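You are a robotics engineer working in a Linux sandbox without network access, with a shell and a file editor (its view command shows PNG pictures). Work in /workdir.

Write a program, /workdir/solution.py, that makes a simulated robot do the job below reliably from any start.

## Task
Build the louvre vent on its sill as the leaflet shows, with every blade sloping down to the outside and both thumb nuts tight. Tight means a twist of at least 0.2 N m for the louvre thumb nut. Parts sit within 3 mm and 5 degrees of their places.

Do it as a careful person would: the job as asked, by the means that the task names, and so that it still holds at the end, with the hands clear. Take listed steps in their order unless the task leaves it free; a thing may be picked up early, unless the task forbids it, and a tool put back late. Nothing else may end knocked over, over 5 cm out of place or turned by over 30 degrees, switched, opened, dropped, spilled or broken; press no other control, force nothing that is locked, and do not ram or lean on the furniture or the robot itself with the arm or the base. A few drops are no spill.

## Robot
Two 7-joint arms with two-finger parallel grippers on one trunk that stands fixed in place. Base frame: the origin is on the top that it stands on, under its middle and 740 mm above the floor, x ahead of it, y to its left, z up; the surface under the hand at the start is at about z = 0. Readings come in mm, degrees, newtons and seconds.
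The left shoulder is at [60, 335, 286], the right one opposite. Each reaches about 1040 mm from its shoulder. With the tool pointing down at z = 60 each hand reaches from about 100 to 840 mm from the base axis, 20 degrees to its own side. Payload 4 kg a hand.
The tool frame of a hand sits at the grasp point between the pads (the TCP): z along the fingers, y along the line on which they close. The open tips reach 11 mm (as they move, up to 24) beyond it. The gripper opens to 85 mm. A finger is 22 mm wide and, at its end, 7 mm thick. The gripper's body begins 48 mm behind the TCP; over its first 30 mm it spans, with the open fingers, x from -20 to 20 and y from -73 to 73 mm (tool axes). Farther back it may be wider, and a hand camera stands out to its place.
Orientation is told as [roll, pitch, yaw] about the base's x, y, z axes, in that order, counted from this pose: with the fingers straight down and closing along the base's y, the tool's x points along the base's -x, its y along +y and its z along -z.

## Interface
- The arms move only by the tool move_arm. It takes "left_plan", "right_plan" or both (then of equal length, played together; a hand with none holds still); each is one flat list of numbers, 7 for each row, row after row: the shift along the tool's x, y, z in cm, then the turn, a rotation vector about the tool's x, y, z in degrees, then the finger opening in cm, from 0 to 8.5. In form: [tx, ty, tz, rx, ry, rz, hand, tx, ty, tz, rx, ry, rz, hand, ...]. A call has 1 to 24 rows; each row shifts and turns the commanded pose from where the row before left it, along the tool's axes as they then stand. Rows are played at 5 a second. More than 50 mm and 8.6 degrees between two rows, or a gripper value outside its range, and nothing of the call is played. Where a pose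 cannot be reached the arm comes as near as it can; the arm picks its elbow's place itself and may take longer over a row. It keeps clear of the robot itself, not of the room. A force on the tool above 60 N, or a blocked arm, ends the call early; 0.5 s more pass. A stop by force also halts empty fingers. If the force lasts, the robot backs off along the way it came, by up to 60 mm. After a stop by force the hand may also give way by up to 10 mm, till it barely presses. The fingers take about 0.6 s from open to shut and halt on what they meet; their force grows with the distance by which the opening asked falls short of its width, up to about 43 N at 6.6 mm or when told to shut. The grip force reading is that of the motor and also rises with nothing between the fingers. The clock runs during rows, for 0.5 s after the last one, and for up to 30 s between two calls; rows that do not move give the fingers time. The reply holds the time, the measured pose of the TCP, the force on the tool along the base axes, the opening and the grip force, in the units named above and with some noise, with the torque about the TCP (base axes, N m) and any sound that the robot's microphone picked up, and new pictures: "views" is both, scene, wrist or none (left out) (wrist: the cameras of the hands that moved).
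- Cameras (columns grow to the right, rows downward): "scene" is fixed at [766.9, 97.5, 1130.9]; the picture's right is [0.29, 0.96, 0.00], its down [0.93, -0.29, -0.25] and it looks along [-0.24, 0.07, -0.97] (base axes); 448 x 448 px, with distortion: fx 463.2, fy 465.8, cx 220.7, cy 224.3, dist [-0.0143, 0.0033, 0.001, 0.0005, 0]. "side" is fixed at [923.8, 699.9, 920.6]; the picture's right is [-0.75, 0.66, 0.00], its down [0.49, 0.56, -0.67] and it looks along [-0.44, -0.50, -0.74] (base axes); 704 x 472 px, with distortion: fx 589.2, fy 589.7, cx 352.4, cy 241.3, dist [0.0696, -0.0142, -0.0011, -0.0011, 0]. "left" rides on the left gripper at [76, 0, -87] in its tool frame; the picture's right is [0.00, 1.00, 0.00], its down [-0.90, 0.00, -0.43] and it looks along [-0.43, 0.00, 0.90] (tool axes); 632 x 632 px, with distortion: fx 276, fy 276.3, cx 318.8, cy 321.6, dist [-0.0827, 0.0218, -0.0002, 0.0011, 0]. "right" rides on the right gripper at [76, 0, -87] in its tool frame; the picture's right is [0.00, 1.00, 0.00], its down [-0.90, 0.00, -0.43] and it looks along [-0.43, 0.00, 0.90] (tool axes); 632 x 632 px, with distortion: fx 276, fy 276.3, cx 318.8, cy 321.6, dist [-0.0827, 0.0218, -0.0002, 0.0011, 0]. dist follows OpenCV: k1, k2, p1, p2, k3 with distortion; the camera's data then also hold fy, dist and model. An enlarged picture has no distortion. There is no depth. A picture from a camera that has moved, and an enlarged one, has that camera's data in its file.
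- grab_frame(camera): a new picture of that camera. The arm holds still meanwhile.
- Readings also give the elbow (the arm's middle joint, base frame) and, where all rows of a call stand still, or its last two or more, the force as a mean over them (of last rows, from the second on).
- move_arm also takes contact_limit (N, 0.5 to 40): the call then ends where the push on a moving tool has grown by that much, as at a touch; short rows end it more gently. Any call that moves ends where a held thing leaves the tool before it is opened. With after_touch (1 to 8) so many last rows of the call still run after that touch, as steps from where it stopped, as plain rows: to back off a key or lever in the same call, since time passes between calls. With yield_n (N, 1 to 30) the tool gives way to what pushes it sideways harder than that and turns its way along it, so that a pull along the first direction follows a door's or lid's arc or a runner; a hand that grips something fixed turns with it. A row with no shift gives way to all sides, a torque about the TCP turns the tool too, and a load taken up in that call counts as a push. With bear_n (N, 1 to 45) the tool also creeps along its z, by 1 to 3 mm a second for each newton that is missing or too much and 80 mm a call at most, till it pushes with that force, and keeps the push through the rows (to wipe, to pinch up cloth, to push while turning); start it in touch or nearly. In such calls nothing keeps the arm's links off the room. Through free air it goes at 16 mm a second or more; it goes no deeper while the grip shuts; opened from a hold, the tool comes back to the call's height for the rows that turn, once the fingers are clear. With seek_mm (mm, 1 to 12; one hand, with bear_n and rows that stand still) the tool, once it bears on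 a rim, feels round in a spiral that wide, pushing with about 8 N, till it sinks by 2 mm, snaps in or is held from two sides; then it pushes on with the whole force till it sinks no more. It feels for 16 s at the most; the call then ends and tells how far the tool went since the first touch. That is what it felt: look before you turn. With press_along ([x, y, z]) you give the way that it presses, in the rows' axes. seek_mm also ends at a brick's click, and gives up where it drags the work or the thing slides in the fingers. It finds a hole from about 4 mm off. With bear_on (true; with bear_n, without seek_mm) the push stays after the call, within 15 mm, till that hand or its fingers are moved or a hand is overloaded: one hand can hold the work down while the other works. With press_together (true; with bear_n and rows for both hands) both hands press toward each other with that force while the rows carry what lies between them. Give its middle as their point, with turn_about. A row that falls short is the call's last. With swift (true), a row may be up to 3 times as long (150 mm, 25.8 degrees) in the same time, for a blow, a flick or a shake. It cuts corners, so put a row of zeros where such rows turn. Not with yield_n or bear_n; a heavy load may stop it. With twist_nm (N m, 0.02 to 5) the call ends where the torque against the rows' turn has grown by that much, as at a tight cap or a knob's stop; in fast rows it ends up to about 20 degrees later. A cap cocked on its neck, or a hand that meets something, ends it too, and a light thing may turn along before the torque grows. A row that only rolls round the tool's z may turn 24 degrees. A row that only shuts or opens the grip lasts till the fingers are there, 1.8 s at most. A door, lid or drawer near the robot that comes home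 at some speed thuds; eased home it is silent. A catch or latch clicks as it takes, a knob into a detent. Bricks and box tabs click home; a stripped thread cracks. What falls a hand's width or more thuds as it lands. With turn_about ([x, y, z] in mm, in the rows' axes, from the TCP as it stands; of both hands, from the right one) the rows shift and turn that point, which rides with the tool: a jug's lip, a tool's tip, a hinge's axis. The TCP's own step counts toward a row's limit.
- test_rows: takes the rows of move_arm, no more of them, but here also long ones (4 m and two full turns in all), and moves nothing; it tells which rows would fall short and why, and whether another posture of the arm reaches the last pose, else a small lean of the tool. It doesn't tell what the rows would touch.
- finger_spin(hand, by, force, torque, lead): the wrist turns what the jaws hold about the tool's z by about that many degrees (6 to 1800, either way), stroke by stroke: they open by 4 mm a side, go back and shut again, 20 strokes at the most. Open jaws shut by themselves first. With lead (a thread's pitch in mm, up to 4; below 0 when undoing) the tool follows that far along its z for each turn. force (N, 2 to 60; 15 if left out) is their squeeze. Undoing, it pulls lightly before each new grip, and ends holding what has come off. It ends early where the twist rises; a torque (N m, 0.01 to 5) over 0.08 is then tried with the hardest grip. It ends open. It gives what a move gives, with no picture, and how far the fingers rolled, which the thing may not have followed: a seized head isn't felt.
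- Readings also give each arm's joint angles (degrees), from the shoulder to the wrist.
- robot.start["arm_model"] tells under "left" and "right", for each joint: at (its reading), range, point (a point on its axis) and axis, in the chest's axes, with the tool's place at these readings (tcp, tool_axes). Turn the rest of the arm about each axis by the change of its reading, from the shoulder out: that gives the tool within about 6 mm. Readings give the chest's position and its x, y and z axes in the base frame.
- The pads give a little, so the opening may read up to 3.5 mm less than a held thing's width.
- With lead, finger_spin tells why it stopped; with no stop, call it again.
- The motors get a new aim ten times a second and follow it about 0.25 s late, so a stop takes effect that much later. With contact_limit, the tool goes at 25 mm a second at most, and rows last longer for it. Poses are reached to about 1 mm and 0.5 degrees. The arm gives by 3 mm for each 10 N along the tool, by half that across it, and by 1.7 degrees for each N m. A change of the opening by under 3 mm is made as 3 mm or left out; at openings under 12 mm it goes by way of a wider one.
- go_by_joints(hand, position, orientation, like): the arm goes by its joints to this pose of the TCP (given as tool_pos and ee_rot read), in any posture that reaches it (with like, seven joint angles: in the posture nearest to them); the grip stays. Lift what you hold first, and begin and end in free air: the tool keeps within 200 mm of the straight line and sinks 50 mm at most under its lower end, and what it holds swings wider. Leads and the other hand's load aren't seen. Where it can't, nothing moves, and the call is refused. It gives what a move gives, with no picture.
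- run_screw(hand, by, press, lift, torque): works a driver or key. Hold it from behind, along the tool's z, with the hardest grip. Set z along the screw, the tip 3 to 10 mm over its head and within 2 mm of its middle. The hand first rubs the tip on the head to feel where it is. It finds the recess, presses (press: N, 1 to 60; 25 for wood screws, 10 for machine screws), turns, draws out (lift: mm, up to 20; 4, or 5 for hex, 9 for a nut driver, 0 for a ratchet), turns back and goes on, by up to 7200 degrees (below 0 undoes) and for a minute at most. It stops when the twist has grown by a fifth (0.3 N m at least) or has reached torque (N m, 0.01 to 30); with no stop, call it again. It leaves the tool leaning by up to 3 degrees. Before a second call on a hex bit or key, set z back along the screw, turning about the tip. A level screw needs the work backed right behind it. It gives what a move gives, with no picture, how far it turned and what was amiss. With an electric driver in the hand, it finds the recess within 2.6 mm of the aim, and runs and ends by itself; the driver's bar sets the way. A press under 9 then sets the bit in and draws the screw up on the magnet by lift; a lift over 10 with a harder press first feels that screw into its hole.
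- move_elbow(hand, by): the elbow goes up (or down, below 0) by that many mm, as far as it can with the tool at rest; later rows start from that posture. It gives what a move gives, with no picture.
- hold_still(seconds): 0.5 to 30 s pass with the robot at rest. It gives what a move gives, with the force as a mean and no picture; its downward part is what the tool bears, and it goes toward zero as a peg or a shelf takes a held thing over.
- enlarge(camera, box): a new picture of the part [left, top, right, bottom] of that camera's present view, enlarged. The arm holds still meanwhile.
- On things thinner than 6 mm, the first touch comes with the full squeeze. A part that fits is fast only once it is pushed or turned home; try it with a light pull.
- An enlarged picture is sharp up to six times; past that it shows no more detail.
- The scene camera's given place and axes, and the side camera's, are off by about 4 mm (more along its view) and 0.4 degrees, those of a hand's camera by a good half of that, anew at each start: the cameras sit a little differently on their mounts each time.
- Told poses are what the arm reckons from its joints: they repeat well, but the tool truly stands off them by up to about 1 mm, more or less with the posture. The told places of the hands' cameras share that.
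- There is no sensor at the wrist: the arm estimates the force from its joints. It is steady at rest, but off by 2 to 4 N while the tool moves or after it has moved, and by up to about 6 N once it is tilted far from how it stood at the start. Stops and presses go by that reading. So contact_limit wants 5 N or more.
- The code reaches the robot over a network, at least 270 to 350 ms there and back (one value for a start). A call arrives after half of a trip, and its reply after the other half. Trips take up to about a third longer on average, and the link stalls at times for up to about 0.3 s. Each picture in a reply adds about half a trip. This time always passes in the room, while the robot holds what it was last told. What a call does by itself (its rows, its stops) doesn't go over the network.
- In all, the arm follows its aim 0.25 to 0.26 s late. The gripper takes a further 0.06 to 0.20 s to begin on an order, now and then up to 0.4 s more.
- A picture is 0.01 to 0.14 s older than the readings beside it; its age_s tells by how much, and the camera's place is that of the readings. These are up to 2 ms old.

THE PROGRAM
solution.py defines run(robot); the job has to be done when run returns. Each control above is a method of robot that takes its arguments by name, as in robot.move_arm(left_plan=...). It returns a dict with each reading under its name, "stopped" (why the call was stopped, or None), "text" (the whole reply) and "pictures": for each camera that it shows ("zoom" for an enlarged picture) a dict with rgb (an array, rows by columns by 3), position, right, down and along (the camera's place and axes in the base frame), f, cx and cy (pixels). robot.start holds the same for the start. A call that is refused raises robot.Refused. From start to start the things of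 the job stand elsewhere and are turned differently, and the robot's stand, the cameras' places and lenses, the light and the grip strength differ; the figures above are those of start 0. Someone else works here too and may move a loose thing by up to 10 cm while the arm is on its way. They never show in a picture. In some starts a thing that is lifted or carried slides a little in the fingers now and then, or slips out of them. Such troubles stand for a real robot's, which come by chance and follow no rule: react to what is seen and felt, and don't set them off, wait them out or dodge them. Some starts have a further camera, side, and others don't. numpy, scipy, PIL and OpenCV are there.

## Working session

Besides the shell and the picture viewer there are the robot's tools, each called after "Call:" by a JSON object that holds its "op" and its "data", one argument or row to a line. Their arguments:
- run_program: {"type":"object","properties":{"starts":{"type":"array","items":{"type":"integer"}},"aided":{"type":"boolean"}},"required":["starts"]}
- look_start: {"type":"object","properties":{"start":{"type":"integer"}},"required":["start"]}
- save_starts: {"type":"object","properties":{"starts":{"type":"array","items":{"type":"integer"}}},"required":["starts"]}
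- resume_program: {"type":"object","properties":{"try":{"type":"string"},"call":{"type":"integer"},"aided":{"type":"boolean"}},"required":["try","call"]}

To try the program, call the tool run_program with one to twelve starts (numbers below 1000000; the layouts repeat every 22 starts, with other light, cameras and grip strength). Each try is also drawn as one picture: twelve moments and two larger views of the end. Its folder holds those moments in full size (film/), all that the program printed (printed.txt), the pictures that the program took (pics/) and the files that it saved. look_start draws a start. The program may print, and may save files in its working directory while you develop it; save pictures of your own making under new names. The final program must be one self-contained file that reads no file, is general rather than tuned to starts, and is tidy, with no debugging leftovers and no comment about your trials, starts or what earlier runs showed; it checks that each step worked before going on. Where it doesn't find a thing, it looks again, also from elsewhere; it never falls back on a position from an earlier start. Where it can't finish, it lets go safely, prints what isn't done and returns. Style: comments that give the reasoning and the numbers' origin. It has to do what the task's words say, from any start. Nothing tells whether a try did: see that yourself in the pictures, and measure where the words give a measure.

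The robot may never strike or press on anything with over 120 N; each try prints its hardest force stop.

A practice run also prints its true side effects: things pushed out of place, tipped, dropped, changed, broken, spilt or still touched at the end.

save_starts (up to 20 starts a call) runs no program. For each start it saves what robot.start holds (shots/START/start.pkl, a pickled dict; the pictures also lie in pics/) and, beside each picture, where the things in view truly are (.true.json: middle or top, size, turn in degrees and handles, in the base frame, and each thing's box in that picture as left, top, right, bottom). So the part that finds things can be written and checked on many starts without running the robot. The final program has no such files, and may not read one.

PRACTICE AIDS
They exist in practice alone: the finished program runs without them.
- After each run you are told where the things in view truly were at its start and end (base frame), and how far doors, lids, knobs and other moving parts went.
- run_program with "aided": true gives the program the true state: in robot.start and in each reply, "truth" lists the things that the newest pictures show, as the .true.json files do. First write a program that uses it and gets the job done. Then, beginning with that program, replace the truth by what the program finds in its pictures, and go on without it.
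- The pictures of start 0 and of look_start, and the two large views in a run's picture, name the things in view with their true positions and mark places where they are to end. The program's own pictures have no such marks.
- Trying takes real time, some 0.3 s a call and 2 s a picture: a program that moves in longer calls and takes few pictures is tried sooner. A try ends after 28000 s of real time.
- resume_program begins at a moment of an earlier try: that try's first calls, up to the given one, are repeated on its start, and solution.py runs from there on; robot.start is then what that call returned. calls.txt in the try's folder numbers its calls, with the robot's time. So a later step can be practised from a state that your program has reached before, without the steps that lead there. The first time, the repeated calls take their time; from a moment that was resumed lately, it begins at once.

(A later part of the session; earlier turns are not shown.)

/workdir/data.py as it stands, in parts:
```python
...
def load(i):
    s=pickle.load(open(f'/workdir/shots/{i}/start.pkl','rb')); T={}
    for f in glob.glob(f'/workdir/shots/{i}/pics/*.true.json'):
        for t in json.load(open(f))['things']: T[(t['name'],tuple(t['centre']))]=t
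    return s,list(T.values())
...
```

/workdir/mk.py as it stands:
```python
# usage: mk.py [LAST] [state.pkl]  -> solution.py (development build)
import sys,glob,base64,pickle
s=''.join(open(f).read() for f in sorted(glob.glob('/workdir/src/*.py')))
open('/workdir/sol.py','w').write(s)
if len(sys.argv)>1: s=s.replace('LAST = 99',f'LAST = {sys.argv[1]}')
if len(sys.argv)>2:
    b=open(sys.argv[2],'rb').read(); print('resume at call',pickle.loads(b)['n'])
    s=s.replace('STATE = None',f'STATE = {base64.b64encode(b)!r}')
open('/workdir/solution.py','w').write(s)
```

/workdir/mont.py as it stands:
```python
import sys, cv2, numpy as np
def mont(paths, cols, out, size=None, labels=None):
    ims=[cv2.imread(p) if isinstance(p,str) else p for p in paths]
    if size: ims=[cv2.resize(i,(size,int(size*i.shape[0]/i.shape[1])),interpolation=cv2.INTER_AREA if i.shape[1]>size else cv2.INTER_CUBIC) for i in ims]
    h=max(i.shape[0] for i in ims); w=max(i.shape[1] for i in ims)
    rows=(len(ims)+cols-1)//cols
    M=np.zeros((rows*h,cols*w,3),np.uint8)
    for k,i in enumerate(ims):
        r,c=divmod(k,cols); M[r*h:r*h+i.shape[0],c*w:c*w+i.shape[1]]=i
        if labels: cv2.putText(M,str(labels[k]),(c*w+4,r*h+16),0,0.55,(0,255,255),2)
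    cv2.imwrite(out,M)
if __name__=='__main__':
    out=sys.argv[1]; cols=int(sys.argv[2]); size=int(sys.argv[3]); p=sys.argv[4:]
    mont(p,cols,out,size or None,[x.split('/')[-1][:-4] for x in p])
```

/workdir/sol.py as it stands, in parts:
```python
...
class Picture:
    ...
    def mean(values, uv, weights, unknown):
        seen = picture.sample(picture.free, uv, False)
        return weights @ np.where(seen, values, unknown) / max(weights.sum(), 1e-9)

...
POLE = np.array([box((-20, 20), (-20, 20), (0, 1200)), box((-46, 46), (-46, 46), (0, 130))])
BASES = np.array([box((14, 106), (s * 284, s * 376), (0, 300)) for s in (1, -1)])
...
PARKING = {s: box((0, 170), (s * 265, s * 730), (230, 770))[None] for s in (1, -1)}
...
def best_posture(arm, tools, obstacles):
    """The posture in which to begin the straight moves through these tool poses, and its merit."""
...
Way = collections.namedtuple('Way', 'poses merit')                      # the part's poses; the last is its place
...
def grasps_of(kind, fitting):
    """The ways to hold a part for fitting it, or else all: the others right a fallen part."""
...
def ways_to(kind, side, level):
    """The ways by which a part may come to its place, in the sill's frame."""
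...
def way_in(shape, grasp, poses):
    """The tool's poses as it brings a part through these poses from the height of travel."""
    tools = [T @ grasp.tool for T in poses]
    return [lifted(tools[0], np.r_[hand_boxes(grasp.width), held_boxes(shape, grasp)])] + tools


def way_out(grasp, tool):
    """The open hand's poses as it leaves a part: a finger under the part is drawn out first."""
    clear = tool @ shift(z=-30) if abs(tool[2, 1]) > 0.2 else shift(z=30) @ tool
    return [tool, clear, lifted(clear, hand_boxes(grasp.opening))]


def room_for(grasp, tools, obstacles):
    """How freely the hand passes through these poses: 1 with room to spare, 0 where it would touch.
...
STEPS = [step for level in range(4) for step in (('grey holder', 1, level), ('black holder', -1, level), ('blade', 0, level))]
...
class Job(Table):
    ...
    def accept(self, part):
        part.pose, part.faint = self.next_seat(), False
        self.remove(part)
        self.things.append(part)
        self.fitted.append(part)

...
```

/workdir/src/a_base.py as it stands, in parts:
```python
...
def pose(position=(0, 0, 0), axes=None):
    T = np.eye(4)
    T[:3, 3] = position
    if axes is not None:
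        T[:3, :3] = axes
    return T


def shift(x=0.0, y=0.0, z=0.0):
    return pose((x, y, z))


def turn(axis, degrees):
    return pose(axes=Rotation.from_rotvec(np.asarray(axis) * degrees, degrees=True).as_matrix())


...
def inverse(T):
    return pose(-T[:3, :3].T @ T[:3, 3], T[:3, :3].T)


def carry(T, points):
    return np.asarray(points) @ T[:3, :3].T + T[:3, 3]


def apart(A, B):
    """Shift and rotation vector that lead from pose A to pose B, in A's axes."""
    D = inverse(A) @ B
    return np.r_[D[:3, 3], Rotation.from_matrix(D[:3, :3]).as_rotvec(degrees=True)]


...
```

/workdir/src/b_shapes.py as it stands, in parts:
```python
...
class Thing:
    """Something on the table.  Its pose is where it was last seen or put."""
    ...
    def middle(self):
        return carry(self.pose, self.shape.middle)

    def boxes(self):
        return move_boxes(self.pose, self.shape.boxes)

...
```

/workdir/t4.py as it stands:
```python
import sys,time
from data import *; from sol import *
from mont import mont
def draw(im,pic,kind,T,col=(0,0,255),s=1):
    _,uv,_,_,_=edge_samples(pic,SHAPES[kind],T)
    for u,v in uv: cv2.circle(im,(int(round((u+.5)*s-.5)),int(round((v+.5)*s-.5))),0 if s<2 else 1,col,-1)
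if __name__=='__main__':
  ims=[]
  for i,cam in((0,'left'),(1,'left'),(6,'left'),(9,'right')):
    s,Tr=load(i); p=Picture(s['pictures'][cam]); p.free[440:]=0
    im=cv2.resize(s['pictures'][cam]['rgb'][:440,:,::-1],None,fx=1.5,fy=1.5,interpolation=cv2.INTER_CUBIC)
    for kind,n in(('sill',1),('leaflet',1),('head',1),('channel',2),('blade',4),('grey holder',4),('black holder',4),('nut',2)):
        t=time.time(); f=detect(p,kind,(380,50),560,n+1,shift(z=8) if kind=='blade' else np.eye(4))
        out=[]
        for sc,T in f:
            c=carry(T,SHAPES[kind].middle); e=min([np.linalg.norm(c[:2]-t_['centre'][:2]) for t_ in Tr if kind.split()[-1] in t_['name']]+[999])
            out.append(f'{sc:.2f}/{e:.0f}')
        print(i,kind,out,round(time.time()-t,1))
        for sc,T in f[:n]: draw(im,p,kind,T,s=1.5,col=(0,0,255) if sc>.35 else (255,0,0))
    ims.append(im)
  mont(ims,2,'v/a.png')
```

```bash
cd /workdir && cat src/g_build.py
```

```text
# ------------------------------------------------------------------------------------- building

STEPS = [step for level in range(4) for step in (('grey holder', 1, level), ('black holder', -1, level), ('blade', 0, level))]
STEPS += [('channel', 1, 0), ('channel', -1, 0), ('head', 0, 0), ('nut', 1, 0), ('nut', -1, 0)]
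GUARD = 14      # N: ends a move through what should be free air; the reading itself is off by up to 6
TOUCH = 8       # N: the least that is surely a touch
SEATED = 3.5    # mm: a touch this near the expected height is the seat; the nearest rim lies 5 mm higher
TORQUE = 0.4    # N m: twice what is asked, since the wrist's reading is off by some 0.1
TRIES = 14      # moves and searches that one step may take


class Job(Table):
    """The steps of the leaflet."""

    def __init__(self, robot):
        super().__init__(robot)
        self.failed = []            # plans that met something
        self.setback = False
        self.twists = [1, -1, 1]    # the first nut is tried again once the second has pulled the head down

    # Choosing what to move where.

    def plans(self, part, starts, ways, fitting, without=None):
        """The plans for a part, best first; those much like one that has failed come last."""
        def ends(plan):
            return [T @ plan.grasp.tool for T in (plan.start, plan.way.poses[-1])]

        starts, doubtful = [U for T in starts for U in twins(part.kind, T)], []
        for plan in plans(self.arms, part, grasps_of(part.kind, fitting), starts, ways, self.others(without),
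                          [t for t in self.loose if t is not without]):
            if any(plan.arm is old.arm and all(distance(A, B) < 15 and angle(A, B) < 12 for A, B in zip(ends(plan), ends(old)))
                   for old in self.failed):
                doubtful.append(plan)
            else:
                yield plan
        yield from doubtful

    def free_spots(self, part):
        """Places on the table with room for this part and a hand, the roomiest first."""
        obstacles = np.concatenate([POLE, BASES] + [t.boxes() for t in self.others(part)])
        size = np.linalg.norm(part.shape.corners[:, :2] - part.shape.middle[:2], axis=1).max()
        room = np.minimum(point_gaps(self.spots, obstacles).min(1), point_gaps(self.spots + 120 * Z, obstacles).min(1))
        spots = []
        for k in np.argsort(-room):
            if room[k] > min(size, 40) + 8 and all(np.linalg.norm(self.spots[k] - spot) > 70 for spot in spots):
                spots.append(self.spots[k])
        return spots[:8]

    def relay(self, part, ways):
        """A plan that sets the part down where it can be taken better, and more upright if it has
        fallen over; or None.  It is worth as much as its worse half."""
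        lying = quarter_turns(part.kind, part.pose)
        rests = [T for T in resting(part.kind) if quarter_turns(part.kind, T) == max(lying - 1, 0)]
        fixed = np.concatenate([t.boxes() for t in self.others(part)])
        best = None
        for spot in self.free_spots(part):
            def laid(rests):
                poses = [pose(spot) @ turn(Z, yaw) @ T for T in rests for yaw in range(0, 360, 45)]
                return [T for T in poses if hand_clearance(T[None], part.shape.boxes, fixed, -np.inf)[0] > 8]

            goals = ways if lying < 2 else [way_down(T) for T in laid(resting(part.kind)[:1])]
            onward = {}
            for plan in itertools.islice(self.plans(part, laid(rests), goals, lying < 2), 30):
                onward.setdefault(plan.start.tobytes(), way_down(plan.start)._replace(merit=np.sqrt(plan.merit)))
            plan = next(self.plans(part, [part.pose], list(onward.values()), False), None)
            if plan and (not best or plan.merit > best.merit):
                best = plan
            if best and best.merit > 0.2:
                break
        return best

    def make_room(self, part, ways):
        """A neighbour that stands in the part's way and a plan that moves it off; or None."""
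        def gap(other):
            return min(np.linalg.norm(other.middle() - p) for p in (part.middle(), ways[0].poses[-1][:3, 3]))

        for other in sorted((t for t in self.loose if t is not part and t.kind != 'blade'), key=gap)[:4]:
            if next(self.plans(part, [part.pose], ways, True, other), None):
                spots = sorted(self.free_spots(other), key=lambda spot: -np.linalg.norm(spot - other.middle()))
                goals = [way_down(pose(spot) @ turn(Z, yaw) @ resting(other.kind)[0]) for spot in spots[:3] for yaw in range(0, 360, 45)]
                plan = next(self.plans(other, [other.pose], goals, False), None)
                if plan:
                    return other, plan
        return None

    def choose(self, kind, ways):
        """What to move next toward this step: a part, its plan, and whether that is the step itself."""
        parts = [t for t in self.loose if t.kind == kind]
        options = [(part, next(self.plans(part, [part.pose], ways, True), None)) for part in parts]
        options = [(part, plan, True) for part, plan in options if plan]
        if options and kind == 'blade':
            # The blade next to the sill goes first: the louvre soon stands in the hand's way.
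            return min(options, key=lambda o: distance(o[0].pose, self.sill.pose) + 500 * (o[1].merit < 0.1))
        if options:
            return max(options, key=lambda o: o[1].merit)
        for part in sorted(parts, key=lambda t: quarter_turns(kind, t.pose)):
            plan = self.relay(part, ways)
            if plan:
                return part, plan, False
        for part in parts:
            other = self.make_room(part, ways)
            if other:
                return *other, False
        raise Trouble(f'no way to fit a {kind}' if parts else f'no {kind} is to be found')

    # Moving a part.

    def go(self, arm, *goals, **options):
        """A move that should touch nothing."""
        stopped = arm.move(*goals, contact_limit=GUARD, **options)
        if stopped:
            raise Trouble(f'the {arm.name} hand was stopped: {stopped}')

    def back_out(self, arm):
        """Takes the hand back to the height of travel by the way that it came."""
        while arm.back:
            if all(arm.move(arm.back[-1], contact_limit=force) for force in (GUARD, 25, 35)):
                raise Trouble(f'the {arm.name} hand is stuck')
            arm.back.pop()

    def look_round(self, arm):
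        """A picture before the hand goes down.  Someone may have moved something into its way."""
        picture, known = self.look(arm), len(self.missing)
        self.watch([picture])
        if len(self.missing) > known:
            raise Trouble(f'a {self.missing[-1].kind} is not where it was')
        return picture

    def pick(self, part, plan):
        arm, grasp = plan.arm, plan.grasp
        part.pose = plan.start
        self.travel(arm, plan.pick)
        arm.back = [arm.tool]
        for height, reach in ((55, 6), (0, 4)):
            if not self.locate(part, [self.look_round(arm)], reach):
                self.lose(part)
                raise Trouble(f'the {part.kind} is not where it was')
            arm.settle()
            arm.back.append(arm.tool)
            stopped = arm.move(shift(z=height) @ part.pose @ grasp.tool, opening=grasp.opening, contact_limit=GUARD)
            if stopped:
                self.failed.append(plan)
                self.lose(part)
                raise Trouble(f'the hand met something over the {part.kind}: {stopped}')
        arm.move(opening=max(grasp.width - 8, 0), rest=1)
        if not arm.grips(grasp.width):
            gap = arm.gap
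            arm.let_go(grasp.opening)
            self.lose(part)
            raise Trouble(f'the fingers closed to {gap} mm on the {part.kind}')
        self.remove(part)
        arm.load, arm.width = held_boxes(part.shape, grasp), grasp.width
        arm.back = [way_in(part.shape, grasp, [part.pose])[0]]

    def measure(self, arm, part, grasp):
        """The part's pose in the fingers.  It can have slid and turned only along the pads."""
        shape, corners = part.shape, carry(inverse(grasp.tool), part.shape.corners)
        edge_on = grasp.width < 10
        # Of a blade the camera sees only the upper edge, whose width tells the depth: that takes the
        # strongest enlargement, at the near end and next to the pads.
        spots = [[(x, 0, corners[:, 2].min())] for x in (corners[:, 0].max() - 4, 30)] if edge_on else [corners]
        pictures = [arm.picture(carry(arm.tool, spot)) for spot in spots]
        fingers = [box_planes(b) for b in move_boxes(arm.tool, hand_boxes(grasp.width)[:7])]
        T, (x, y, z) = arm.tool @ inverse(grasp.tool), arm.tool[:3, :3].T
        if edge_on:
            score = 0
            T, share = refine(pictures, shape, T, (4, 0.5, 3, 0.3, 3, 0.3), 3, fingers, arm.tool)
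        else:
            score, T = home_in(pictures, shape, T, y, (x, z), 7, 10, fingers, 0.4)
            T, share = refine(pictures, shape, T, (1.5, 0.5, 1.5, 0.3, 2, 0.3), 1.5, fingers, arm.tool)
        self.note('held', part.kind, score, share, apart(np.eye(4), inverse(arm.tool) @ T @ grasp.tool))
        self.debug(pictures, part.kind, T, fingers)
        if share < 0.5:
            raise Trouble(f'the {part.kind} is not seen in the fingers')
        return inverse(arm.tool) @ T

    def frame_error(self, arm, picture, without=None):
        """How far this picture puts the sill and what is on it from their known place.  What the
        arm reckons in this posture is off by as much, so goals near the sill are moved alike."""
        built = [t for t in [self.sill] + self.fitted if t is not without]
        others = in_the_way([t for t in self.things if t not in built], self.sill.shape, self.sill.pose, [picture])
        error, share = refine([picture], joined(built), arm.bias, (1, 1, 1, 0.15, 0.15, 0.15), 2, others, picture.frame)
        self.note('frame', share, apart(self.sill.pose @ shift(z=180), error @ self.sill.pose @ shift(z=180)))
        return error if share > 0.4 else arm.bias

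    def place(self, part, plan, fitting):
        arm, grasp = plan.arm, plan.grasp
        self.travel(arm, plan.place)
        picture = self.look_round(arm)
        error = self.frame_error(arm, picture) if fitting else np.eye(4)
        held = self.measure(arm, part, grasp)
        goals = [error @ T @ inverse(held) for T in plan.way.poses]
        arm.back = [arm.tool]
        arm.settle()
        self.go(arm, goals[0])
        arm.back.append(goals[0])
        arm.settle()
        (getattr(self, 'fit_' + part.kind.split()[-1]) if fitting else self.lower)(arm, *goals[1:])
        self.note('at seat', apart(goals[-1] @ held, arm.tool @ held))
        arm.let_go(grasp.opening)
        part.pose = plan.way.poses[-1]
        self.add(part)
        arm.back = way_out(grasp, arm.tool)[:0:-1]

    def carry(self, part, plan, fitting):
        """Brings a part to its place.  One that will not go there is put back."""
        arm = plan.arm
        self.pick(part, plan)
        undo = plan._replace(way=way_down(part.pose), place=plan.pick)
        for goal in (plan, plan, undo, undo):
            try:
                self.back_out(arm)
                self.place(part, goal, fitting and goal is plan)
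                break
            except Slipped:
                part.pose = arm.tool @ inverse(plan.grasp.tool)
                self.missing.append(part)
                arm.let_go(plan.grasp.opening)
                raise
            except Trouble as trouble:
                print(f'{part.kind}: {trouble}')
        self.back_out(arm)
        if goal is undo:
            self.failed.append(plan)
            raise Trouble(f'the {part.kind} did not get to its place')

    # Fitting.  Each gets the tool's poses along the rest of the part's way.

    def lower(self, arm, goal):
        """Sets the part down by touch.  Gives how far above the goal it came to rest."""
        arm.move(shift(z=-2) @ goal, step=1.5, contact_limit=TOUCH)
        return arm.tool[2, 3] - goal[2, 3]

    def thread_on(self, arm, goal):
        """Lowers a part over a stud or a post.  Where it lands on a rim, the hand feels round."""
        for _ in range(3):
            if self.lower(arm, goal) < SEATED:
                return
            arm.move(rest=2, bear_n=10, seek_mm=3, press_along=(-arm.tool[2, :3]).tolist())
            arm.settle()
            goal = shift(*(arm.tool - goal)[:2, 3]) @ goal
        if self.lower(arm, goal) > SEATED:
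            raise Trouble('it does not go on')

    def fit_holder(self, arm, seat):
        def above(height):
            return shift(z=height - arm.tool[2, 3]) @ arm.aim

        self.thread_on(arm, shift(z=POST_TOP - 10 - STUD_TOP - 4) @ arm.aim)
        arm.settle()
        # Guided by the post it goes faster, and some rubbing is no stop.
        arm.move(above(min(seat[2, 3] + 5, arm.tool[2, 3])), contact_limit=20)
        self.thread_on(arm, above(seat[2, 3]))

    def fit_blade(self, arm, seat):
        arm.move(shift(z=5) @ seat, step=3, contact_limit=TOUCH)
        if self.lower(arm, seat) > SEATED:
            raise Trouble('it does not get down to its ledges')

    def fit_channel(self, arm, seat):
        inward = unit((seat - arm.tool)[:3, 3] * [1, 1, 0])
        arm.move(pose(inward * 2.5 + Z * 1.5) @ seat, step=2, contact_limit=TOUCH + 2)
        if (seat - arm.tool)[:3, 3] @ inward > 2.5:
            raise Trouble('it does not slide on')
        self.lower(arm, shift(z=-1.5) @ arm.aim)

    def fit_head(self, arm, over, seat):
        self.go(arm, over)
        arm.back.append(over)
        arm.settle()
        self.thread_on(arm, seat)

    def fit_nut(self, arm, on, turned):
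        self.thread_on(arm, on)
        # A first part of a turn under a light push starts the thread.
        arm.move(arm.aim @ inverse(on) @ turned, bear_n=5)
        arm.settle()

    def seated(self, part, seat, pictures, error):
        """Whether these pictures show the part in its seat, as closely as the task asks."""
        T = error @ seat
        others = in_the_way(self.others(part), part.shape, T, pictures)
        slack = (2, 2, 5, 2, 2, 0) if part.kind == 'nut' else (2, 2, 2, 2, 2, 2)
        U, share = refine(pictures, part.shape, T, slack, 4, others)
        score = max(match(p, part.shape, U, np.zeros((1, 3)), 1.5 / p.scale(U[:3, 3]), others)[0] for p in pictures)
        off = np.abs(apart(T @ pose(part.shape.middle), U @ pose(part.shape.middle)))
        self.note('seated', part.kind, score, share, apart(T, U))
        self.debug(pictures, part.kind, U, others)
        return share > 0.6 and score > GONE and (off < (3, 3, 6 if part.kind == 'nut' else 3, 5, 5, 5)).all()

    def next_seat(self):
        step = STEPS[len(self.fitted)]
        return self.sill.pose @ (shift(z=THREAD_START - NUT_FOOT - 1) if step[0] == 'nut' else np.eye(4)) @ seat_of(*step)

    def accept(self, part):
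        part.pose, part.faint = self.next_seat(), False
        self.remove(part)
        self.things.append(part)
        self.fitted.append(part)

    def advance(self):
        """Does the next step of the leaflet, or a move that prepares it."""
        step = STEPS[len(self.fitted)]
        ways = [Way([self.sill.pose @ T for T in way.poses], way.merit) for way in ways_to(*step)]
        part, plan, fitting = self.choose(step[0], ways)
        self.note('PLAN', step, part.kind, fitting, plan.arm.name, plan.merit, 'lean', lean_of(plan.start @ plan.grasp.tool), lean_of(plan.way.poses[-1] @ plan.grasp.tool), part.middle())
        self.carry(part, plan, fitting)
        if fitting:
            picture = self.look(plan.arm)
            if not self.seated(part, self.next_seat(), [picture], self.frame_error(plan.arm, picture)):
                self.lose(part)
                raise Trouble(f'the {part.kind} is not seen in its place')
            self.accept(part)

    def regroup(self):
        """After a setback: the hands come up, and what is missing is looked for, first in its place."""
        for arm in self.arms:
            self.back_out(arm)
        if len(self.fitted) < len(STEPS):
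            kind, seat = STEPS[len(self.fitted)][0], self.next_seat()
            middle = carry(seat, SHAPES[kind].middle)
            for part in [t for t in self.missing if t.kind == kind and np.linalg.norm((t.middle() - middle)[:2]) < 50][:1]:
                pictures = self.close_views(middle, 0.7 * part.shape.radius + 15)
                if pictures and self.seated(part, seat, pictures, np.eye(4)):
                    self.missing.remove(part)
                    self.accept(part)
        self.hunt()

    def tighten(self, nut):
        """Spins a nut down its stud till it takes the torque, and makes sure that it then sits on the head."""
        plan = next(self.plans(nut, [nut.pose], [way_down(T) for T in twins('nut', nut.pose)], True), None)
        if not plan:
            raise Trouble('no hand gets at the nut')
        arm, grasp = plan.arm, plan.grasp
        self.travel(arm, plan.pick)
        arm.back = [arm.tool]
        error = self.frame_error(arm, self.look(arm), nut)
        picture = self.look(arm, nut.middle() + block(*[(-18, 18)] * 3))
        T, share = refine([picture], nut.shape, error @ plan.start, (1, 1, 3, 0, 0, 0), 4, self.hiding(nut, [picture]))
        self.note('nut', share, apart(error @ plan.start, T))
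        self.debug([picture], 'nut', T)
        if share < 0.5:
            self.lose(nut)
            raise Trouble('the nut is not on its stud')
        arm.settle()
        self.go(arm, T @ grasp.tool, opening=grasp.opening)
        stopped, rolled = None, 0
        # The M6 thread has a pitch of 1 mm; the nut has some 7 mm to go.
        while not stopped and rolled < 10 * 360:
            stopped = arm.call('finger_spin', hand=arm.name, by=min(1800, 10 * 360 + 6 - rolled), force=20, torque=TORQUE, lead=1)
            rolled += max(abs(arm.reply['fingers rolled']), 90)
        arm.settle()
        arm.let_go(grasp.opening)
        arm.back = way_out(grasp, arm.tool)[:0:-1]
        self.back_out(arm)
        picture = self.look(arm, nut.middle() + block(*[(-18, 18)] * 3))
        T = refine([picture], nut.shape, shift(z=-min(rolled / 360, T[2, 3] - NUT_FOOT)) @ T, (1, 1, 3, 0, 0, 0), 4)[0]
        nut.pose = shift(z=T[2, 3] - nut.pose[2, 3]) @ nut.pose
        self.note('tightened', rolled, T[2, 3])
        if 'torque' not in str(stopped) or T[2, 3] > NUT_FOOT + 3:
            raise Trouble(f'the nut stands {T[2, 3] - NUT_FOOT:.0f} mm over the head; the turning ended so: {stopped}')

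    def build(self):
        self.survey()
        self.carry_on()

    def carry_on(self):
        tries = collections.Counter()
        while self.twists:
            stage = len(self.fitted), len(self.twists)
            tries[stage] += 1
            if tries[stage] > TRIES:
                raise Trouble('too many tries')
            self.note('STAGE', stage)
            try:
                if self.setback:
                    self.setback = False
                    self.regroup()
                elif len(self.fitted) < len(STEPS):
                    self.advance()
                else:
                    self.tighten(min(self.fitted[-2:], key=lambda t: distance(t.pose, self.sill.pose @ seat_of('nut', self.twists[0], 0))))
                    self.twists.pop(0)
            except Trouble as trouble:
                print(f'setback: {trouble}')
                self.setback = True

    def withdraw(self):
        """Leaves the hands empty and clear."""
        for arm in self.arms:
            with contextlib.suppress(Trouble):
                self.back_out(arm)
                if arm.width:
                    arm.back = [arm.tool]
                    arm.move(shift(z=-arm.tool[2, 3]) @ arm.tool, contact_limit=TOUCH)
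            with contextlib.suppress(Trouble):
                if arm.width:
                    arm.let_go(arm.width + 16)
                self.back_out(arm)
        for arm in self.arms:
            with contextlib.suppress(Trouble):
                self.park(arm)

    def undone(self):
        parts = [f'{kind} {level + 1}' if kind[-6:] in ('holder', 'blade') else kind for kind, _, level in STEPS[len(self.fitted):]]
        return ', '.join(parts + ['tightening the nuts'] * bool(self.twists))


def run(robot):
    job = Job(robot)
    try:
        job.build()
    except Trouble as trouble:
        print(f'Stopped: {trouble}.')
    job.withdraw()
    print(f'Not done: {job.undone()}.' if job.twists else 'The louvre vent is built and both nuts are tight.')
```

```bash
cd /workdir && cat src/z_dev.py; cat t5.py | head -40; cat data.py
```

```text
# ---- development only
import pickle, time, traceback
np.set_printoptions(precision=2, suppress=True, linewidth=200)
def note(self, *what):
    if what[0] == 'STAGE':
        return save(self)
    print('   ', *[round(float(w), 2) if isinstance(w, (float, np.floating)) else w for w in what], flush=True)
Table.note = note

class Logged:
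    def __init__(s, robot):
        s.r, s.start, s.n, s.Refused = robot, robot.start, 0, robot.Refused
    def __getattr__(s, name):
        if name.startswith('_'): raise AttributeError(name)
        def call(**kw):
            s.n += 1; o = getattr(s.r, name)(**kw)
            h = kw.get('hand') or kw.get('camera') or ('left' if 'left_plan' in kw else 'right')
            extra = {k: v for k, v in kw.items() if k not in ('hand', 'camera', 'left_plan', 'right_plan', 'position', 'orientation', 'like', 'box', 'press_along')}
            if name == 'go_by_joints': extra['dq'] = round(np.abs(np.array(kw['like']) - o[h + '_joint angles']).max())
            if name in ('grab_frame', 'enlarge'): print(f'#{s.n} {name} {h}')
            else:
                more = o['text'].split('chest axes')[-1].split('\n')[1:] + [l for l in o['text'].split('\n') if 'sound' in l]
                print(f"#{s.n} {o['time_s']:.0f}s {name} {h}", extra, o[h + '_tool_pos'], o[h + '_ee_rot'], 'F', o[h + '_ft_force'], 'M', o[h + '_moment'], 'gap', o[h + '_finger_gap'], o[h + '_grip_force'], ' | '.join(l[:110] for l in more), flush=True)
            return o
        return call

def debug(self, pictures, kind, T, others=()):
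    for k, picture in enumerate(pictures):
        im = picture.rgb[..., ::-1].astype(np.uint8).copy()
        for u, v in edge_samples(picture, SHAPES[kind], T, others)[1]:
            if abs(u) < 2000 and abs(v) < 2000: cv2.circle(im, (int(round(u)), int(round(v))), 1, (0, 0, 255), -1)
        cv2.imwrite(f'fit_{self.robot.n:03d}_{k}_{kind.split()[-1]}.jpg', im)
Table.debug = debug

def save(job):
    robot = job.robot
    for a in job.arms: a.lens.rgb = a.lens.free = None; a.lens.cache = {}
    state = dict(n=robot.n, job={k: v for k, v in vars(job).items() if k not in ('robot', 'arms', 'things', 'loose', 'sill', 'missing', 'fitted', 'failed')},
                 arms=[{**{k: v for k, v in vars(a).items() if k not in ('chain', 'lens', 'robot', 'reply')}, 'chain': vars(a.chain), 'lens': vars(a.lens)} for a in job.arms],
                 things=[(t.kind, t.pose, t in job.loose) for t in job.things], missing=[(t.kind, t.pose) for t in job.missing],
                 fitted=[job.things.index(t) for t in job.fitted])
    pickle.dump(state, open(f'state_{robot.n:03d}.pkl', 'wb'))
    print(f'=== fitted {len(job.fitted)} at call {robot.n}', flush=True)

def restore(robot, state):
    def make(cls, d):
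        o = cls.__new__(cls); o.__dict__.update(d); return o
    job = make(Job, state['job']); job.robot = robot; robot.n = state['n']; job.failed = []
    job.arms = [make(Arm, {**a, 'chain': make(Chain, a['chain']), 'lens': make(Picture, a['lens']), 'robot': robot}) for a in state['arms']]
    job.things = [Thing(k, T) for k, T, _ in state['things']]
    job.loose = [t for t, s in zip(job.things, state['things']) if s[2]]
    job.missing = [Thing(*m) for m in state['missing']]
    job.fitted = [job.things[k] for k in state['fitted']]
    job.sill = next(t for t in job.things if t.kind == 'sill')
    return job

STATE = None
LAST = 99
final_run, final_advance, final_withdraw = run, Job.advance, Job.withdraw

def advance(self):
    if len(self.fitted) >= LAST: raise KeyboardInterrupt
    final_advance(self)
Job.advance = advance

def run(robot):
    import builtins
    t0 = time.time(); said = []
    def tee(*a, **k):
        if a and isinstance(a[0], str) and not a[0].startswith(('#', '   ', '===')): said.append(f'[{robot.n}] ' + a[0][:130])
        builtins.print(*a, **k)
    globals()['print'] = tee
    robot = Logged(robot)
    try:
        if STATE:
            import base64
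            job = restore(robot, pickle.loads(base64.b64decode(STATE))); job.carry_on(); job.withdraw()
        else:
            final_run(robot)
    except KeyboardInterrupt:
        pass
    except Exception:
        traceback.print_exc(); said.append(traceback.format_exc()[-600:])
    builtins.print('.' * 1500)
    builtins.print('\n'.join(said), 'wall', round(time.time() - t0), 'cpu', round(time.process_time()))
import sys,time
from data import *; from sol import *
from t4 import draw
from mont import mont
class Fake:
    def __init__(s,st): s.start=st
def mask(p,arms,own=None):
    for a in arms:
        for b in move_boxes(a.tool,hand_boxes(a.gap)[:7] if a is own else hand_boxes(a.gap)): p.cover(box_corners(b))
        if a is not own:
            _,m,r=a.chain.balls(a.q[None])
            for c,rr in zip(m[0],r): p.cover(c+rr*np.c_[circle(1),np.zeros(16)]@p.frame[:3,:3].T)
    for b in np.r_[BASES,[box((-20,20),(-20,20),(z,z+100)) for z in range(0,800,100)],POLE[1:]]:
        if ((box_corners(b)-p.eye)@p.frame[:3,2]).min()>20: p.cover(box_corners(b))
if __name__=='__main__':
  out={}
  for i in range(22):
    s,Tr=load(i); arms=[Arm(Fake(s),h) for h in('left','right')]
    best={}
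    for cam in('scene','side','left','right'):
        p=Picture(s['pictures'][cam]); mask(p,arms,{'left':arms[0],'right':arms[1]}.get(cam))
        for kind in('sill','leaflet','rack'):
            f=detect(p,kind,(350,0),500,1)
            if f: best.setdefault(kind,[]).append((f[0][0],cam,f[0][1]))
    print(i,end=' ')
    for k,v in best.items():
        v.sort(key=lambda x:-x[0]); print(k,' '.join(f'{c[:2]}{sc:.2f}/{distance(T,v[0][2]):.0f}/{angle(T,v[0][2]):.0f}' for sc,c,T in v),end=' | ')
    print()
    out[i]={k:v[0][2] for k,v in best.items()}
  pickle.dump(out,open('fixed.pkl','wb'))
import json,glob,pickle,os,numpy as np
STARTS=sorted(int(d) for d in os.listdir('/workdir/shots'))
def load(i):
    s=pickle.load(open(f'/workdir/shots/{i}/start.pkl','rb')); T={}
    for f in glob.glob(f'/workdir/shots/{i}/pics/*.true.json'):
        for t in json.load(open(f))['things']: T[(t['name'],tuple(t['centre']))]=t
    return s,list(T.values())
def runpic(run,n):
    import cv2
    c=json.load(open(f'/workdir/runs/{run}/pics/{n}.json'))
    for k in('position','right','down','along'): c[k]=np.array(c[k])
    c['rgb']=cv2.imread(f'/workdir/runs/{run}/pics/{n}.png')[...,::-1].copy()
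    return c
```

```bash
cd /workdir && cp t9.py t9_tail.py && cat > t9.py <<'EOF'
import sys,time
from data import *; from sol import *
from t5 import Fake
np.set_printoptions(precision=0,suppress=True,linewidth=170)
fixed=pickle.load(open('fixed.pkl','rb'))
fixed[6]['sill']=shift(228,88)@turn(Z,45); fixed[7]['leaflet']=fixed[6]['leaflet']
def world(i):
    s,Tr=load(i); S=fixed[i]['sill']; parts=[]
    for t in Tr:
        c=t['centre']; T=shift(c[0],c[1])@turn(Z,t['yaw']); n=t['name']
        if 'holder' in n:
            side=np.sign(carry(inverse(S),c)[0]); parts.append(Thing('grey holder' if side>0 else 'black holder',T@shift(5.5*side)))
        elif 'blade' in n: parts.append(Thing('blade',T@shift(z=8)))
        elif 'channel' in n: parts.append(Thing('channel',T))
        elif 'head' in n: parts.append(Thing('head',T))
        elif 'nut' in n: parts.append(Thing('nut',T))
    bl=[p for p in parts if p.kind=='blade']
    R=pose(np.mean([b.pose[:3,3] for b in bl],0)*[1,1,0],bl[0].pose[:3,:3])
    return s,S,parts,[Thing('sill',S),Thing('leaflet',fixed[i]['leaflet']),Thing('rack',R)]
EOF
cat t9_tail.py >> t9.py; rm t9_tail.py; git init -q . 2>/dev/null; cp -r src src_bak_0345; python3 mk.py
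(OMP_NUM_THREADS=1 timeout 550 python3 t9.py 0 2 4 6 8 10 12 14 16 18 20 > o1.txt 2>&1 &) ; OMP_NUM_THREADS=1 timeout 550 python3 t9.py 1 3 5 7 9 11 13 15 17 19 21 > o2.txt 2>&1; sleep 15; cat o1.txt o2.txt
```

```text
0 gre:l0.39/40 bla:l0.10/35 bla:r0.35/25 gre:l0.38/40 bla:l0.08/25 bla:r0.41/35 gre:l0.58/40 RELAY-bla:r0.22/30 bla:r0.49/35 bla:r0.32/38 gre:l0.57/10 bla:l0.86/25 bla:l0.39/38 cha:l0.33/0 cha:l0.24/0 hea:l0.91/0 nut:l0.81/0 38
2 gre:r0.21/35 bla:r0.06/35 bla:l0.39/25 gre:r0.32/35 bla:l0.32/35 bla:l0.39/25 gre:r0.48/45 bla:l0.50/35 bla:l0.39/25 gre:r0.86/25 bla:r0.84/0 bla:l0.43/38 cha:r0.33/0 cha:r0.29/0 head:XXXX nut:r0.93/0 28
4 gre:r0.33/35 bla:r0.35/35 bla:l0.40/25 gre:r0.32/35 bla:l0.43/45 bla:l0.40/25 gre:r0.43/45 bla:l0.21/45 bla:l0.40/25 gre:r0.86/25 bla:l0.86/25 bla:l0.42/25 cha:l0.33/0 cha:r0.33/0 hea:r0.72/0 nut:r1.00/0 22
6 gre:l0.37/45 bla:r0.09/35 bla:r0.39/25 gre:l0.61/40 RELAY-bla:r0.36/10 bla:r0.31/30 bla:r0.39/25 gre:l0.35/40 RELAY-bla:l0.37/15 bla:r0.49/35 bla:r0.39/25 gre:l0.86/25 bla:l0.84/15 bla:r0.46/38 cha:l0.31/0 cha:l0.16/15 hea:l1.00/0 nut:l0.94/0 42
8 gre:r0.15/35 bla:r0.57/40 bla:l0.38/25 gre:r0.39/40 bla:l0.49/40 bla:l0.38/25 gre:r0.42/30 bla:l0.64/40 bla:l0.38/25 gre:r0.85/20 bla:r0.84/0 bla:l0.40/25 cha:l0.33/0 cha:r0.33/0 hea:r0.80/0 nut:r1.00/0 25
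10 gre:r0.38/40 bla:r0.50/40 bla:l0.39/25 gre:r0.29/30 bla:l0.28/35 bla:l0.39/25 RELAY-gre:r0.46/0 gre:r0.62/40 bla:l0.47/35 bla:l0.39/25 gre:r0.84/10 RELAY-cha:r1.00/0 bla:r0.86/25 bla:l0.41/38 cha:l0.33/0 cha:r0.33/0 head:XXXX nut:r1.00/0 44
12 gre:l0.42/35 bla:l0.24/40 bla:r0.36/38 gre:l0.47/45 bla:r0.32/30 bla:r0.34/38 gre:l0.59/40 bla:r0.15/40 bla:r0.28/47 gre:l0.84/0 RELAY-cha:l0.98/15 bla:r0.76/30 bla:l0.40/38 cha:l0.28/0 cha:l0.29/0 hea:l1.00/0 RELAY-nut:l0.73/30 nut:l1.00/0 41
14 RELAY-gre:r0.67/5 gre:r0.61/40 bla:l0.21/35 bla:l0.41/38 gre:r0.43/40 bla:r0.19/30 bla:l0.41/38 gre:r0.58/40 bla:r0.59/45 bla:l0.41/38 gre:r0.71/10 RELAY-bla:r0.54/15 bla:r0.86/25 bla:l0.52/38 cha:r0.33/0 cha:r0.33/0 hea:r0.98/0 nut:r0.97/0 25
16 gre:r0.21/35 bla:l0.45/40 bla:l0.37/25 gre:r0.18/30 bla:l0.42/40 bla:l0.37/25 gre:r0.49/35 bla:r0.38/30 bla:l0.37/25 gre:r0.84/0 bla:r0.75/20 bla:l0.39/25 cha:r0.33/0 cha:r0.33/0 hea:r0.98/0 nut:r0.86/0 28
18 gre:r0.49/40 bla:r0.20/35 bla:l0.39/25 gre:r0.47/35 bla:l0.04/25 bla:l0.39/25 gre:r0.64/40 bla:r0.45/35 bla:l0.39/25 gre:r0.19/5 bla:r0.16/45 bla:l0.41/25 cha:r0.33/0 cha:r0.31/0 head:XXXX nut:r1.00/0 27
1 gre:r0.40/40 bla:r0.39/40 bla:l0.38/25 gre:r0.17/35 bla:l0.47/45 bla:l0.38/25 gre:r0.65/45 bla:r0.50/35 bla:l0.38/25 gre:r0.84/0 bla:r0.24/35 bla:l0.40/25 cha:r0.33/0 cha:r0.32/0 hea:r0.35/0 nut:r0.83/0 24
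3 RELAY-gre:r0.57/5 gre:r0.47/40 RELAY-bla:r0.42/5 bla:l0.47/40 bla:l0.38/25 gre:r0.30/45 bla:r0.28/30 bla:l0.38/25 gre:r0.65/45 bla:l0.35/25 bla:l0.38/25 gre:r0.84/0 bla:r0.40/20 bla:l0.40/25 cha:l0.33/0 cha:r0.32/0 head:XXXX nut:r1.00/0 31
5 gre:r0.35/40 bla:l0.38/35 bla:l0.37/25 gre:r0.32/35 bla:l0.35/40 bla:l0.37/25 gre:r0.38/30 bla:r0.46/45 bla:l0.37/25 gre:r0.85/20 bla:r0.56/0 bla:l0.39/25 cha:r0.33/0 cha:r0.28/0 hea:r0.96/0 nut:r1.00/0 27
7 gre:r0.29/35 bla:r0.31/35 bla:r0.40/25 gre:r0.21/30 bla:r0.30/30 bla:r0.41/25 gre:l0.48/35 bla:r0.22/25 bla:r0.41/25 gre:l0.86/25 bla:l0.26/10 bla:r0.46/38 cha:l0.33/0 cha:l0.13/15 hea:l1.00/0 RELAY-nut:r0.48/45 nut:l1.00/0 26
9 gre:r0.04/35 bla:l0.22/35 bla:l0.38/25 gre:r0.24/30 bla:r0.16/40 bla:l0.38/25 gre:r0.36/25 bla:r0.65/50 bla:l0.38/25 gre:r0.85/20 RELAY-bla:r0.44/30 bla:r0.86/25 bla:l0.42/38 cha:r0.33/0 cha:r0.26/0 head:XXXX nut:r1.00/0 31
11 gre:l0.61/45 RELAY-bla:l0.29/15 bla:l0.19/40 bla:r0.26/25 gre:l0.49/45 bla:l0.25/30 bla:r0.34/38 gre:l0.64/50 bla:r0.50/35 bla:r0.32/38 gre:l0.85/20 bla:r0.86/25 bla:l0.37/38 cha:l0.32/0 cha:l0.14/30 hea:l1.00/0 nut:l0.41/0 32
13 gre:r0.21/35 bla:l0.32/40 bla:l0.38/25 gre:r0.19/30 bla:l0.40/40 bla:l0.38/25 gre:r0.36/25 bla:r0.64/40 bla:l0.38/25 gre:r0.85/20 RELAY-bla:r0.54/15 bla:l0.86/25 bla:l0.40/25 cha:r0.33/0 cha:r0.26/0 head:XXXX nut:r0.88/0 32
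15 gre:r0.38/40 bla:l0.50/40 bla:l0.40/25 gre:r0.32/35 bla:r0.28/30 bla:l0.40/25 gre:r0.13/25 bla:r0.34/40 bla:l0.40/25 RELAY-gre:l0.14/30 gre:r0.86/25 bla:r0.57/25 bla:l0.43/25 cha:r0.33/0 cha:r0.33/0 head:XXXX nut:r0.87/0 41
17 RELAY-gre:r0.79/0 gre:r0.63/40 bla:l0.19/35 bla:l0.38/25 gre:r0.32/35 bla:l0.28/30 bla:l0.38/25 gre:r0.32/25 bla:l0.16/35 bla:l0.38/25 gre:r0.86/25 bla:r0.85/20 bla:l0.43/38 cha:l0.33/0 cha:r0.31/0 hea:r0.32/0 nut:r0.86/0 27
19 gre:r0.08/35 bla:l0.36/40 bla:l0.37/25 gre:r0.36/35 bla:l0.54/40 bla:l0.37/25 gre:r0.19/35 bla:l0.64/40 bla:l0.37/25 gre:r0.78/25 bla:r0.84/0 bla:l0.39/25 cha:r0.33/0 cha:r0.28/0 hea:r0.87/0 nut:r0.85/0 26
21 gre:r0.21/35 bla:r0.54/40 bla:l0.39/25 gre:r0.23/35 bla:l0.15/30 bla:l0.39/25 gre:r0.58/40 bla:r0.38/30 bla:l0.39/25 gre:l0.32/20 RELAY-cha:r1.00/0 bla:r0.85/20 bla:l0.41/25 cha:r0.33/0 cha:r0.33/0 hea:r0.95/0 nut:r0.81/0 36
```

```bash
cd /workdir && cat > t12.py <<'EOF'
from t9 import *
for i in map(int,sys.argv[1:]):
    job=make_job(i)
    while len(job.fitted)<14:
        step=STEPS[len(job.fitted)]
        job.accept([t for t in job.loose if t.kind==step[0]][0])
    h=[t for t in job.loose if t.kind=='head'][0]
    print(i,'head',apart(np.eye(4),h.pose),'sill',apart(np.eye(4),job.sill.pose),'leaf',apart(np.eye(4),job.things[1].pose), [ (t.kind,t.middle()) for t in job.loose])
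    ways=[Way([job.sill.pose@T for T in w.poses],w.merit) for w in ways_to('head',0,0)]
    obstacles = np.concatenate([POLE] + [t.boxes() for t in job.things if t is not h])
    for g in grasps_of('head',True):
        p=way_in(h.shape,g,[h.pose])
        print('  start room',round(room_for(g,p,np.r_[obstacles,BASES]),2),[round(best_posture(a,p,np.r_[obstacles,PARKING[-a.side]])[1],2) for a in job.arms])
        for w in ways:
            p=way_in(h.shape,g,w.poses); p=p+way_out(g,p[-1])[1:]
            print('     way',round(room_for(g,p,np.r_[obstacles,BASES]),2),[round(best_posture(a,p,np.r_[obstacles,PARKING[-a.side]])[1],2) for a in job.arms])
EOF
OMP_NUM_THREADS=1 python3 t12.py 2 3 9 10
```

```text
2 head [ 123.  212.    0.   -0.   -0. -141.] sill [ 337. -125.    0.    0.    0.  134.] leaf [ 463. -476.    0.    0.   -0.  124.] [('head', array([123., 212.,   6.])), ('nut', array([ 696., -289.,    8.]))]
  start room 0.0 [np.float64(-0.09), np.float64(-0.57)]
     way 1.0 [np.float64(1.0), np.float64(1.0)]
     way 1.0 [np.float64(1.0), np.float64(1.0)]
     way 1.0 [np.float64(0.92), np.float64(1.0)]
     way 1.0 [np.float64(0.92), np.float64(1.0)]
  start room 0.73 [np.float64(-0.04), np.float64(0.38)]
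     way 1.0 [np.float64(0.92), np.float64(1.0)]
     way 1.0 [np.float64(0.92), np.float64(1.0)]
     way 1.0 [np.float64(1.0), np.float64(1.0)]
     way 1.0 [np.float64(1.0), np.float64(1.0)]
3 head [ 154.  225.    0.   -0.   -0. -130.] sill [ 335. -131.    0.    0.    0.  135.] leaf [ 494. -436.   -0.    0.    0.  126.] [('head', array([154., 225.,   6.])), ('nut', array([ 644., -385.,    8.]))]
  start room 0.0 [np.float64(-0.04), np.float64(-1.14)]
     way 1.0 [np.float64(1.0), np.float64(1.0)]
     way 1.0 [np.float64(1.0), np.float64(1.0)]
     way 1.0 [np.float64(0.92), np.float64(1.0)]
     way 1.0 [np.float64(0.95), np.float64(1.0)]
  start room 0.62 [np.float64(-0.01), np.float64(-0.02)]
     way 1.0 [np.float64(0.92), np.float64(1.0)]
     way 1.0 [np.float64(0.95), np.float64(1.0)]
     way 1.0 [np.float64(1.0), np.float64(1.0)]
     way 1.0 [np.float64(1.0), np.float64(1.0)]
9 head [ 170.  201.    0.   -0.   -0. -144.] sill [ 335. -127.    0.    0.    0.  135.] leaf [ 452. -505.   -0.    0.    0.  142.] [('head', array([170., 201.,   6.])), ('nut', array([ 703., -221.,    8.]))]
  start room 1.0 [np.float64(-0.08), np.float64(-0.05)]
     way 1.0 [np.float64(1.0), np.float64(1.0)]
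     way 1.0 [np.float64(1.0), np.float64(1.0)]
     way 1.0 [np.float64(0.92), np.float64(1.0)]
     way 1.0 [np.float64(0.93), np.float64(1.0)]
  start room 1.0 [np.float64(-0.1), np.float64(0.83)]
     way 1.0 [np.float64(0.92), np.float64(1.0)]
     way 1.0 [np.float64(0.93), np.float64(1.0)]
     way 1.0 [np.float64(1.0), np.float64(1.0)]
     way 1.0 [np.float64(1.0), np.float64(1.0)]
10 head [ 159.  223.    0.   -0.   -0. -138.] sill [ 338. -127.    0.    0.    0.  135.] leaf [ 524. -456.    0.    0.   -0.  126.] [('head', array([159., 223.,   6.])), ('nut', array([ 707., -247.,    8.]))]
  start room 0.21 [np.float64(-0.25), np.float64(-0.99)]
     way 1.0 [np.float64(1.0), np.float64(1.0)]
     way 1.0 [np.float64(1.0), np.float64(1.0)]
     way 1.0 [np.float64(0.92), np.float64(1.0)]
     way 1.0 [np.float64(0.92), np.float64(1.0)]
  start room 0.26 [np.float64(-0.26), np.float64(-0.02)]
     way 1.0 [np.float64(0.92), np.float64(1.0)]
     way 1.0 [np.float64(0.92), np.float64(1.0)]
     way 1.0 [np.float64(1.0), np.float64(1.0)]
     way 1.0 [np.float64(1.0), np.float64(1.0)]
```

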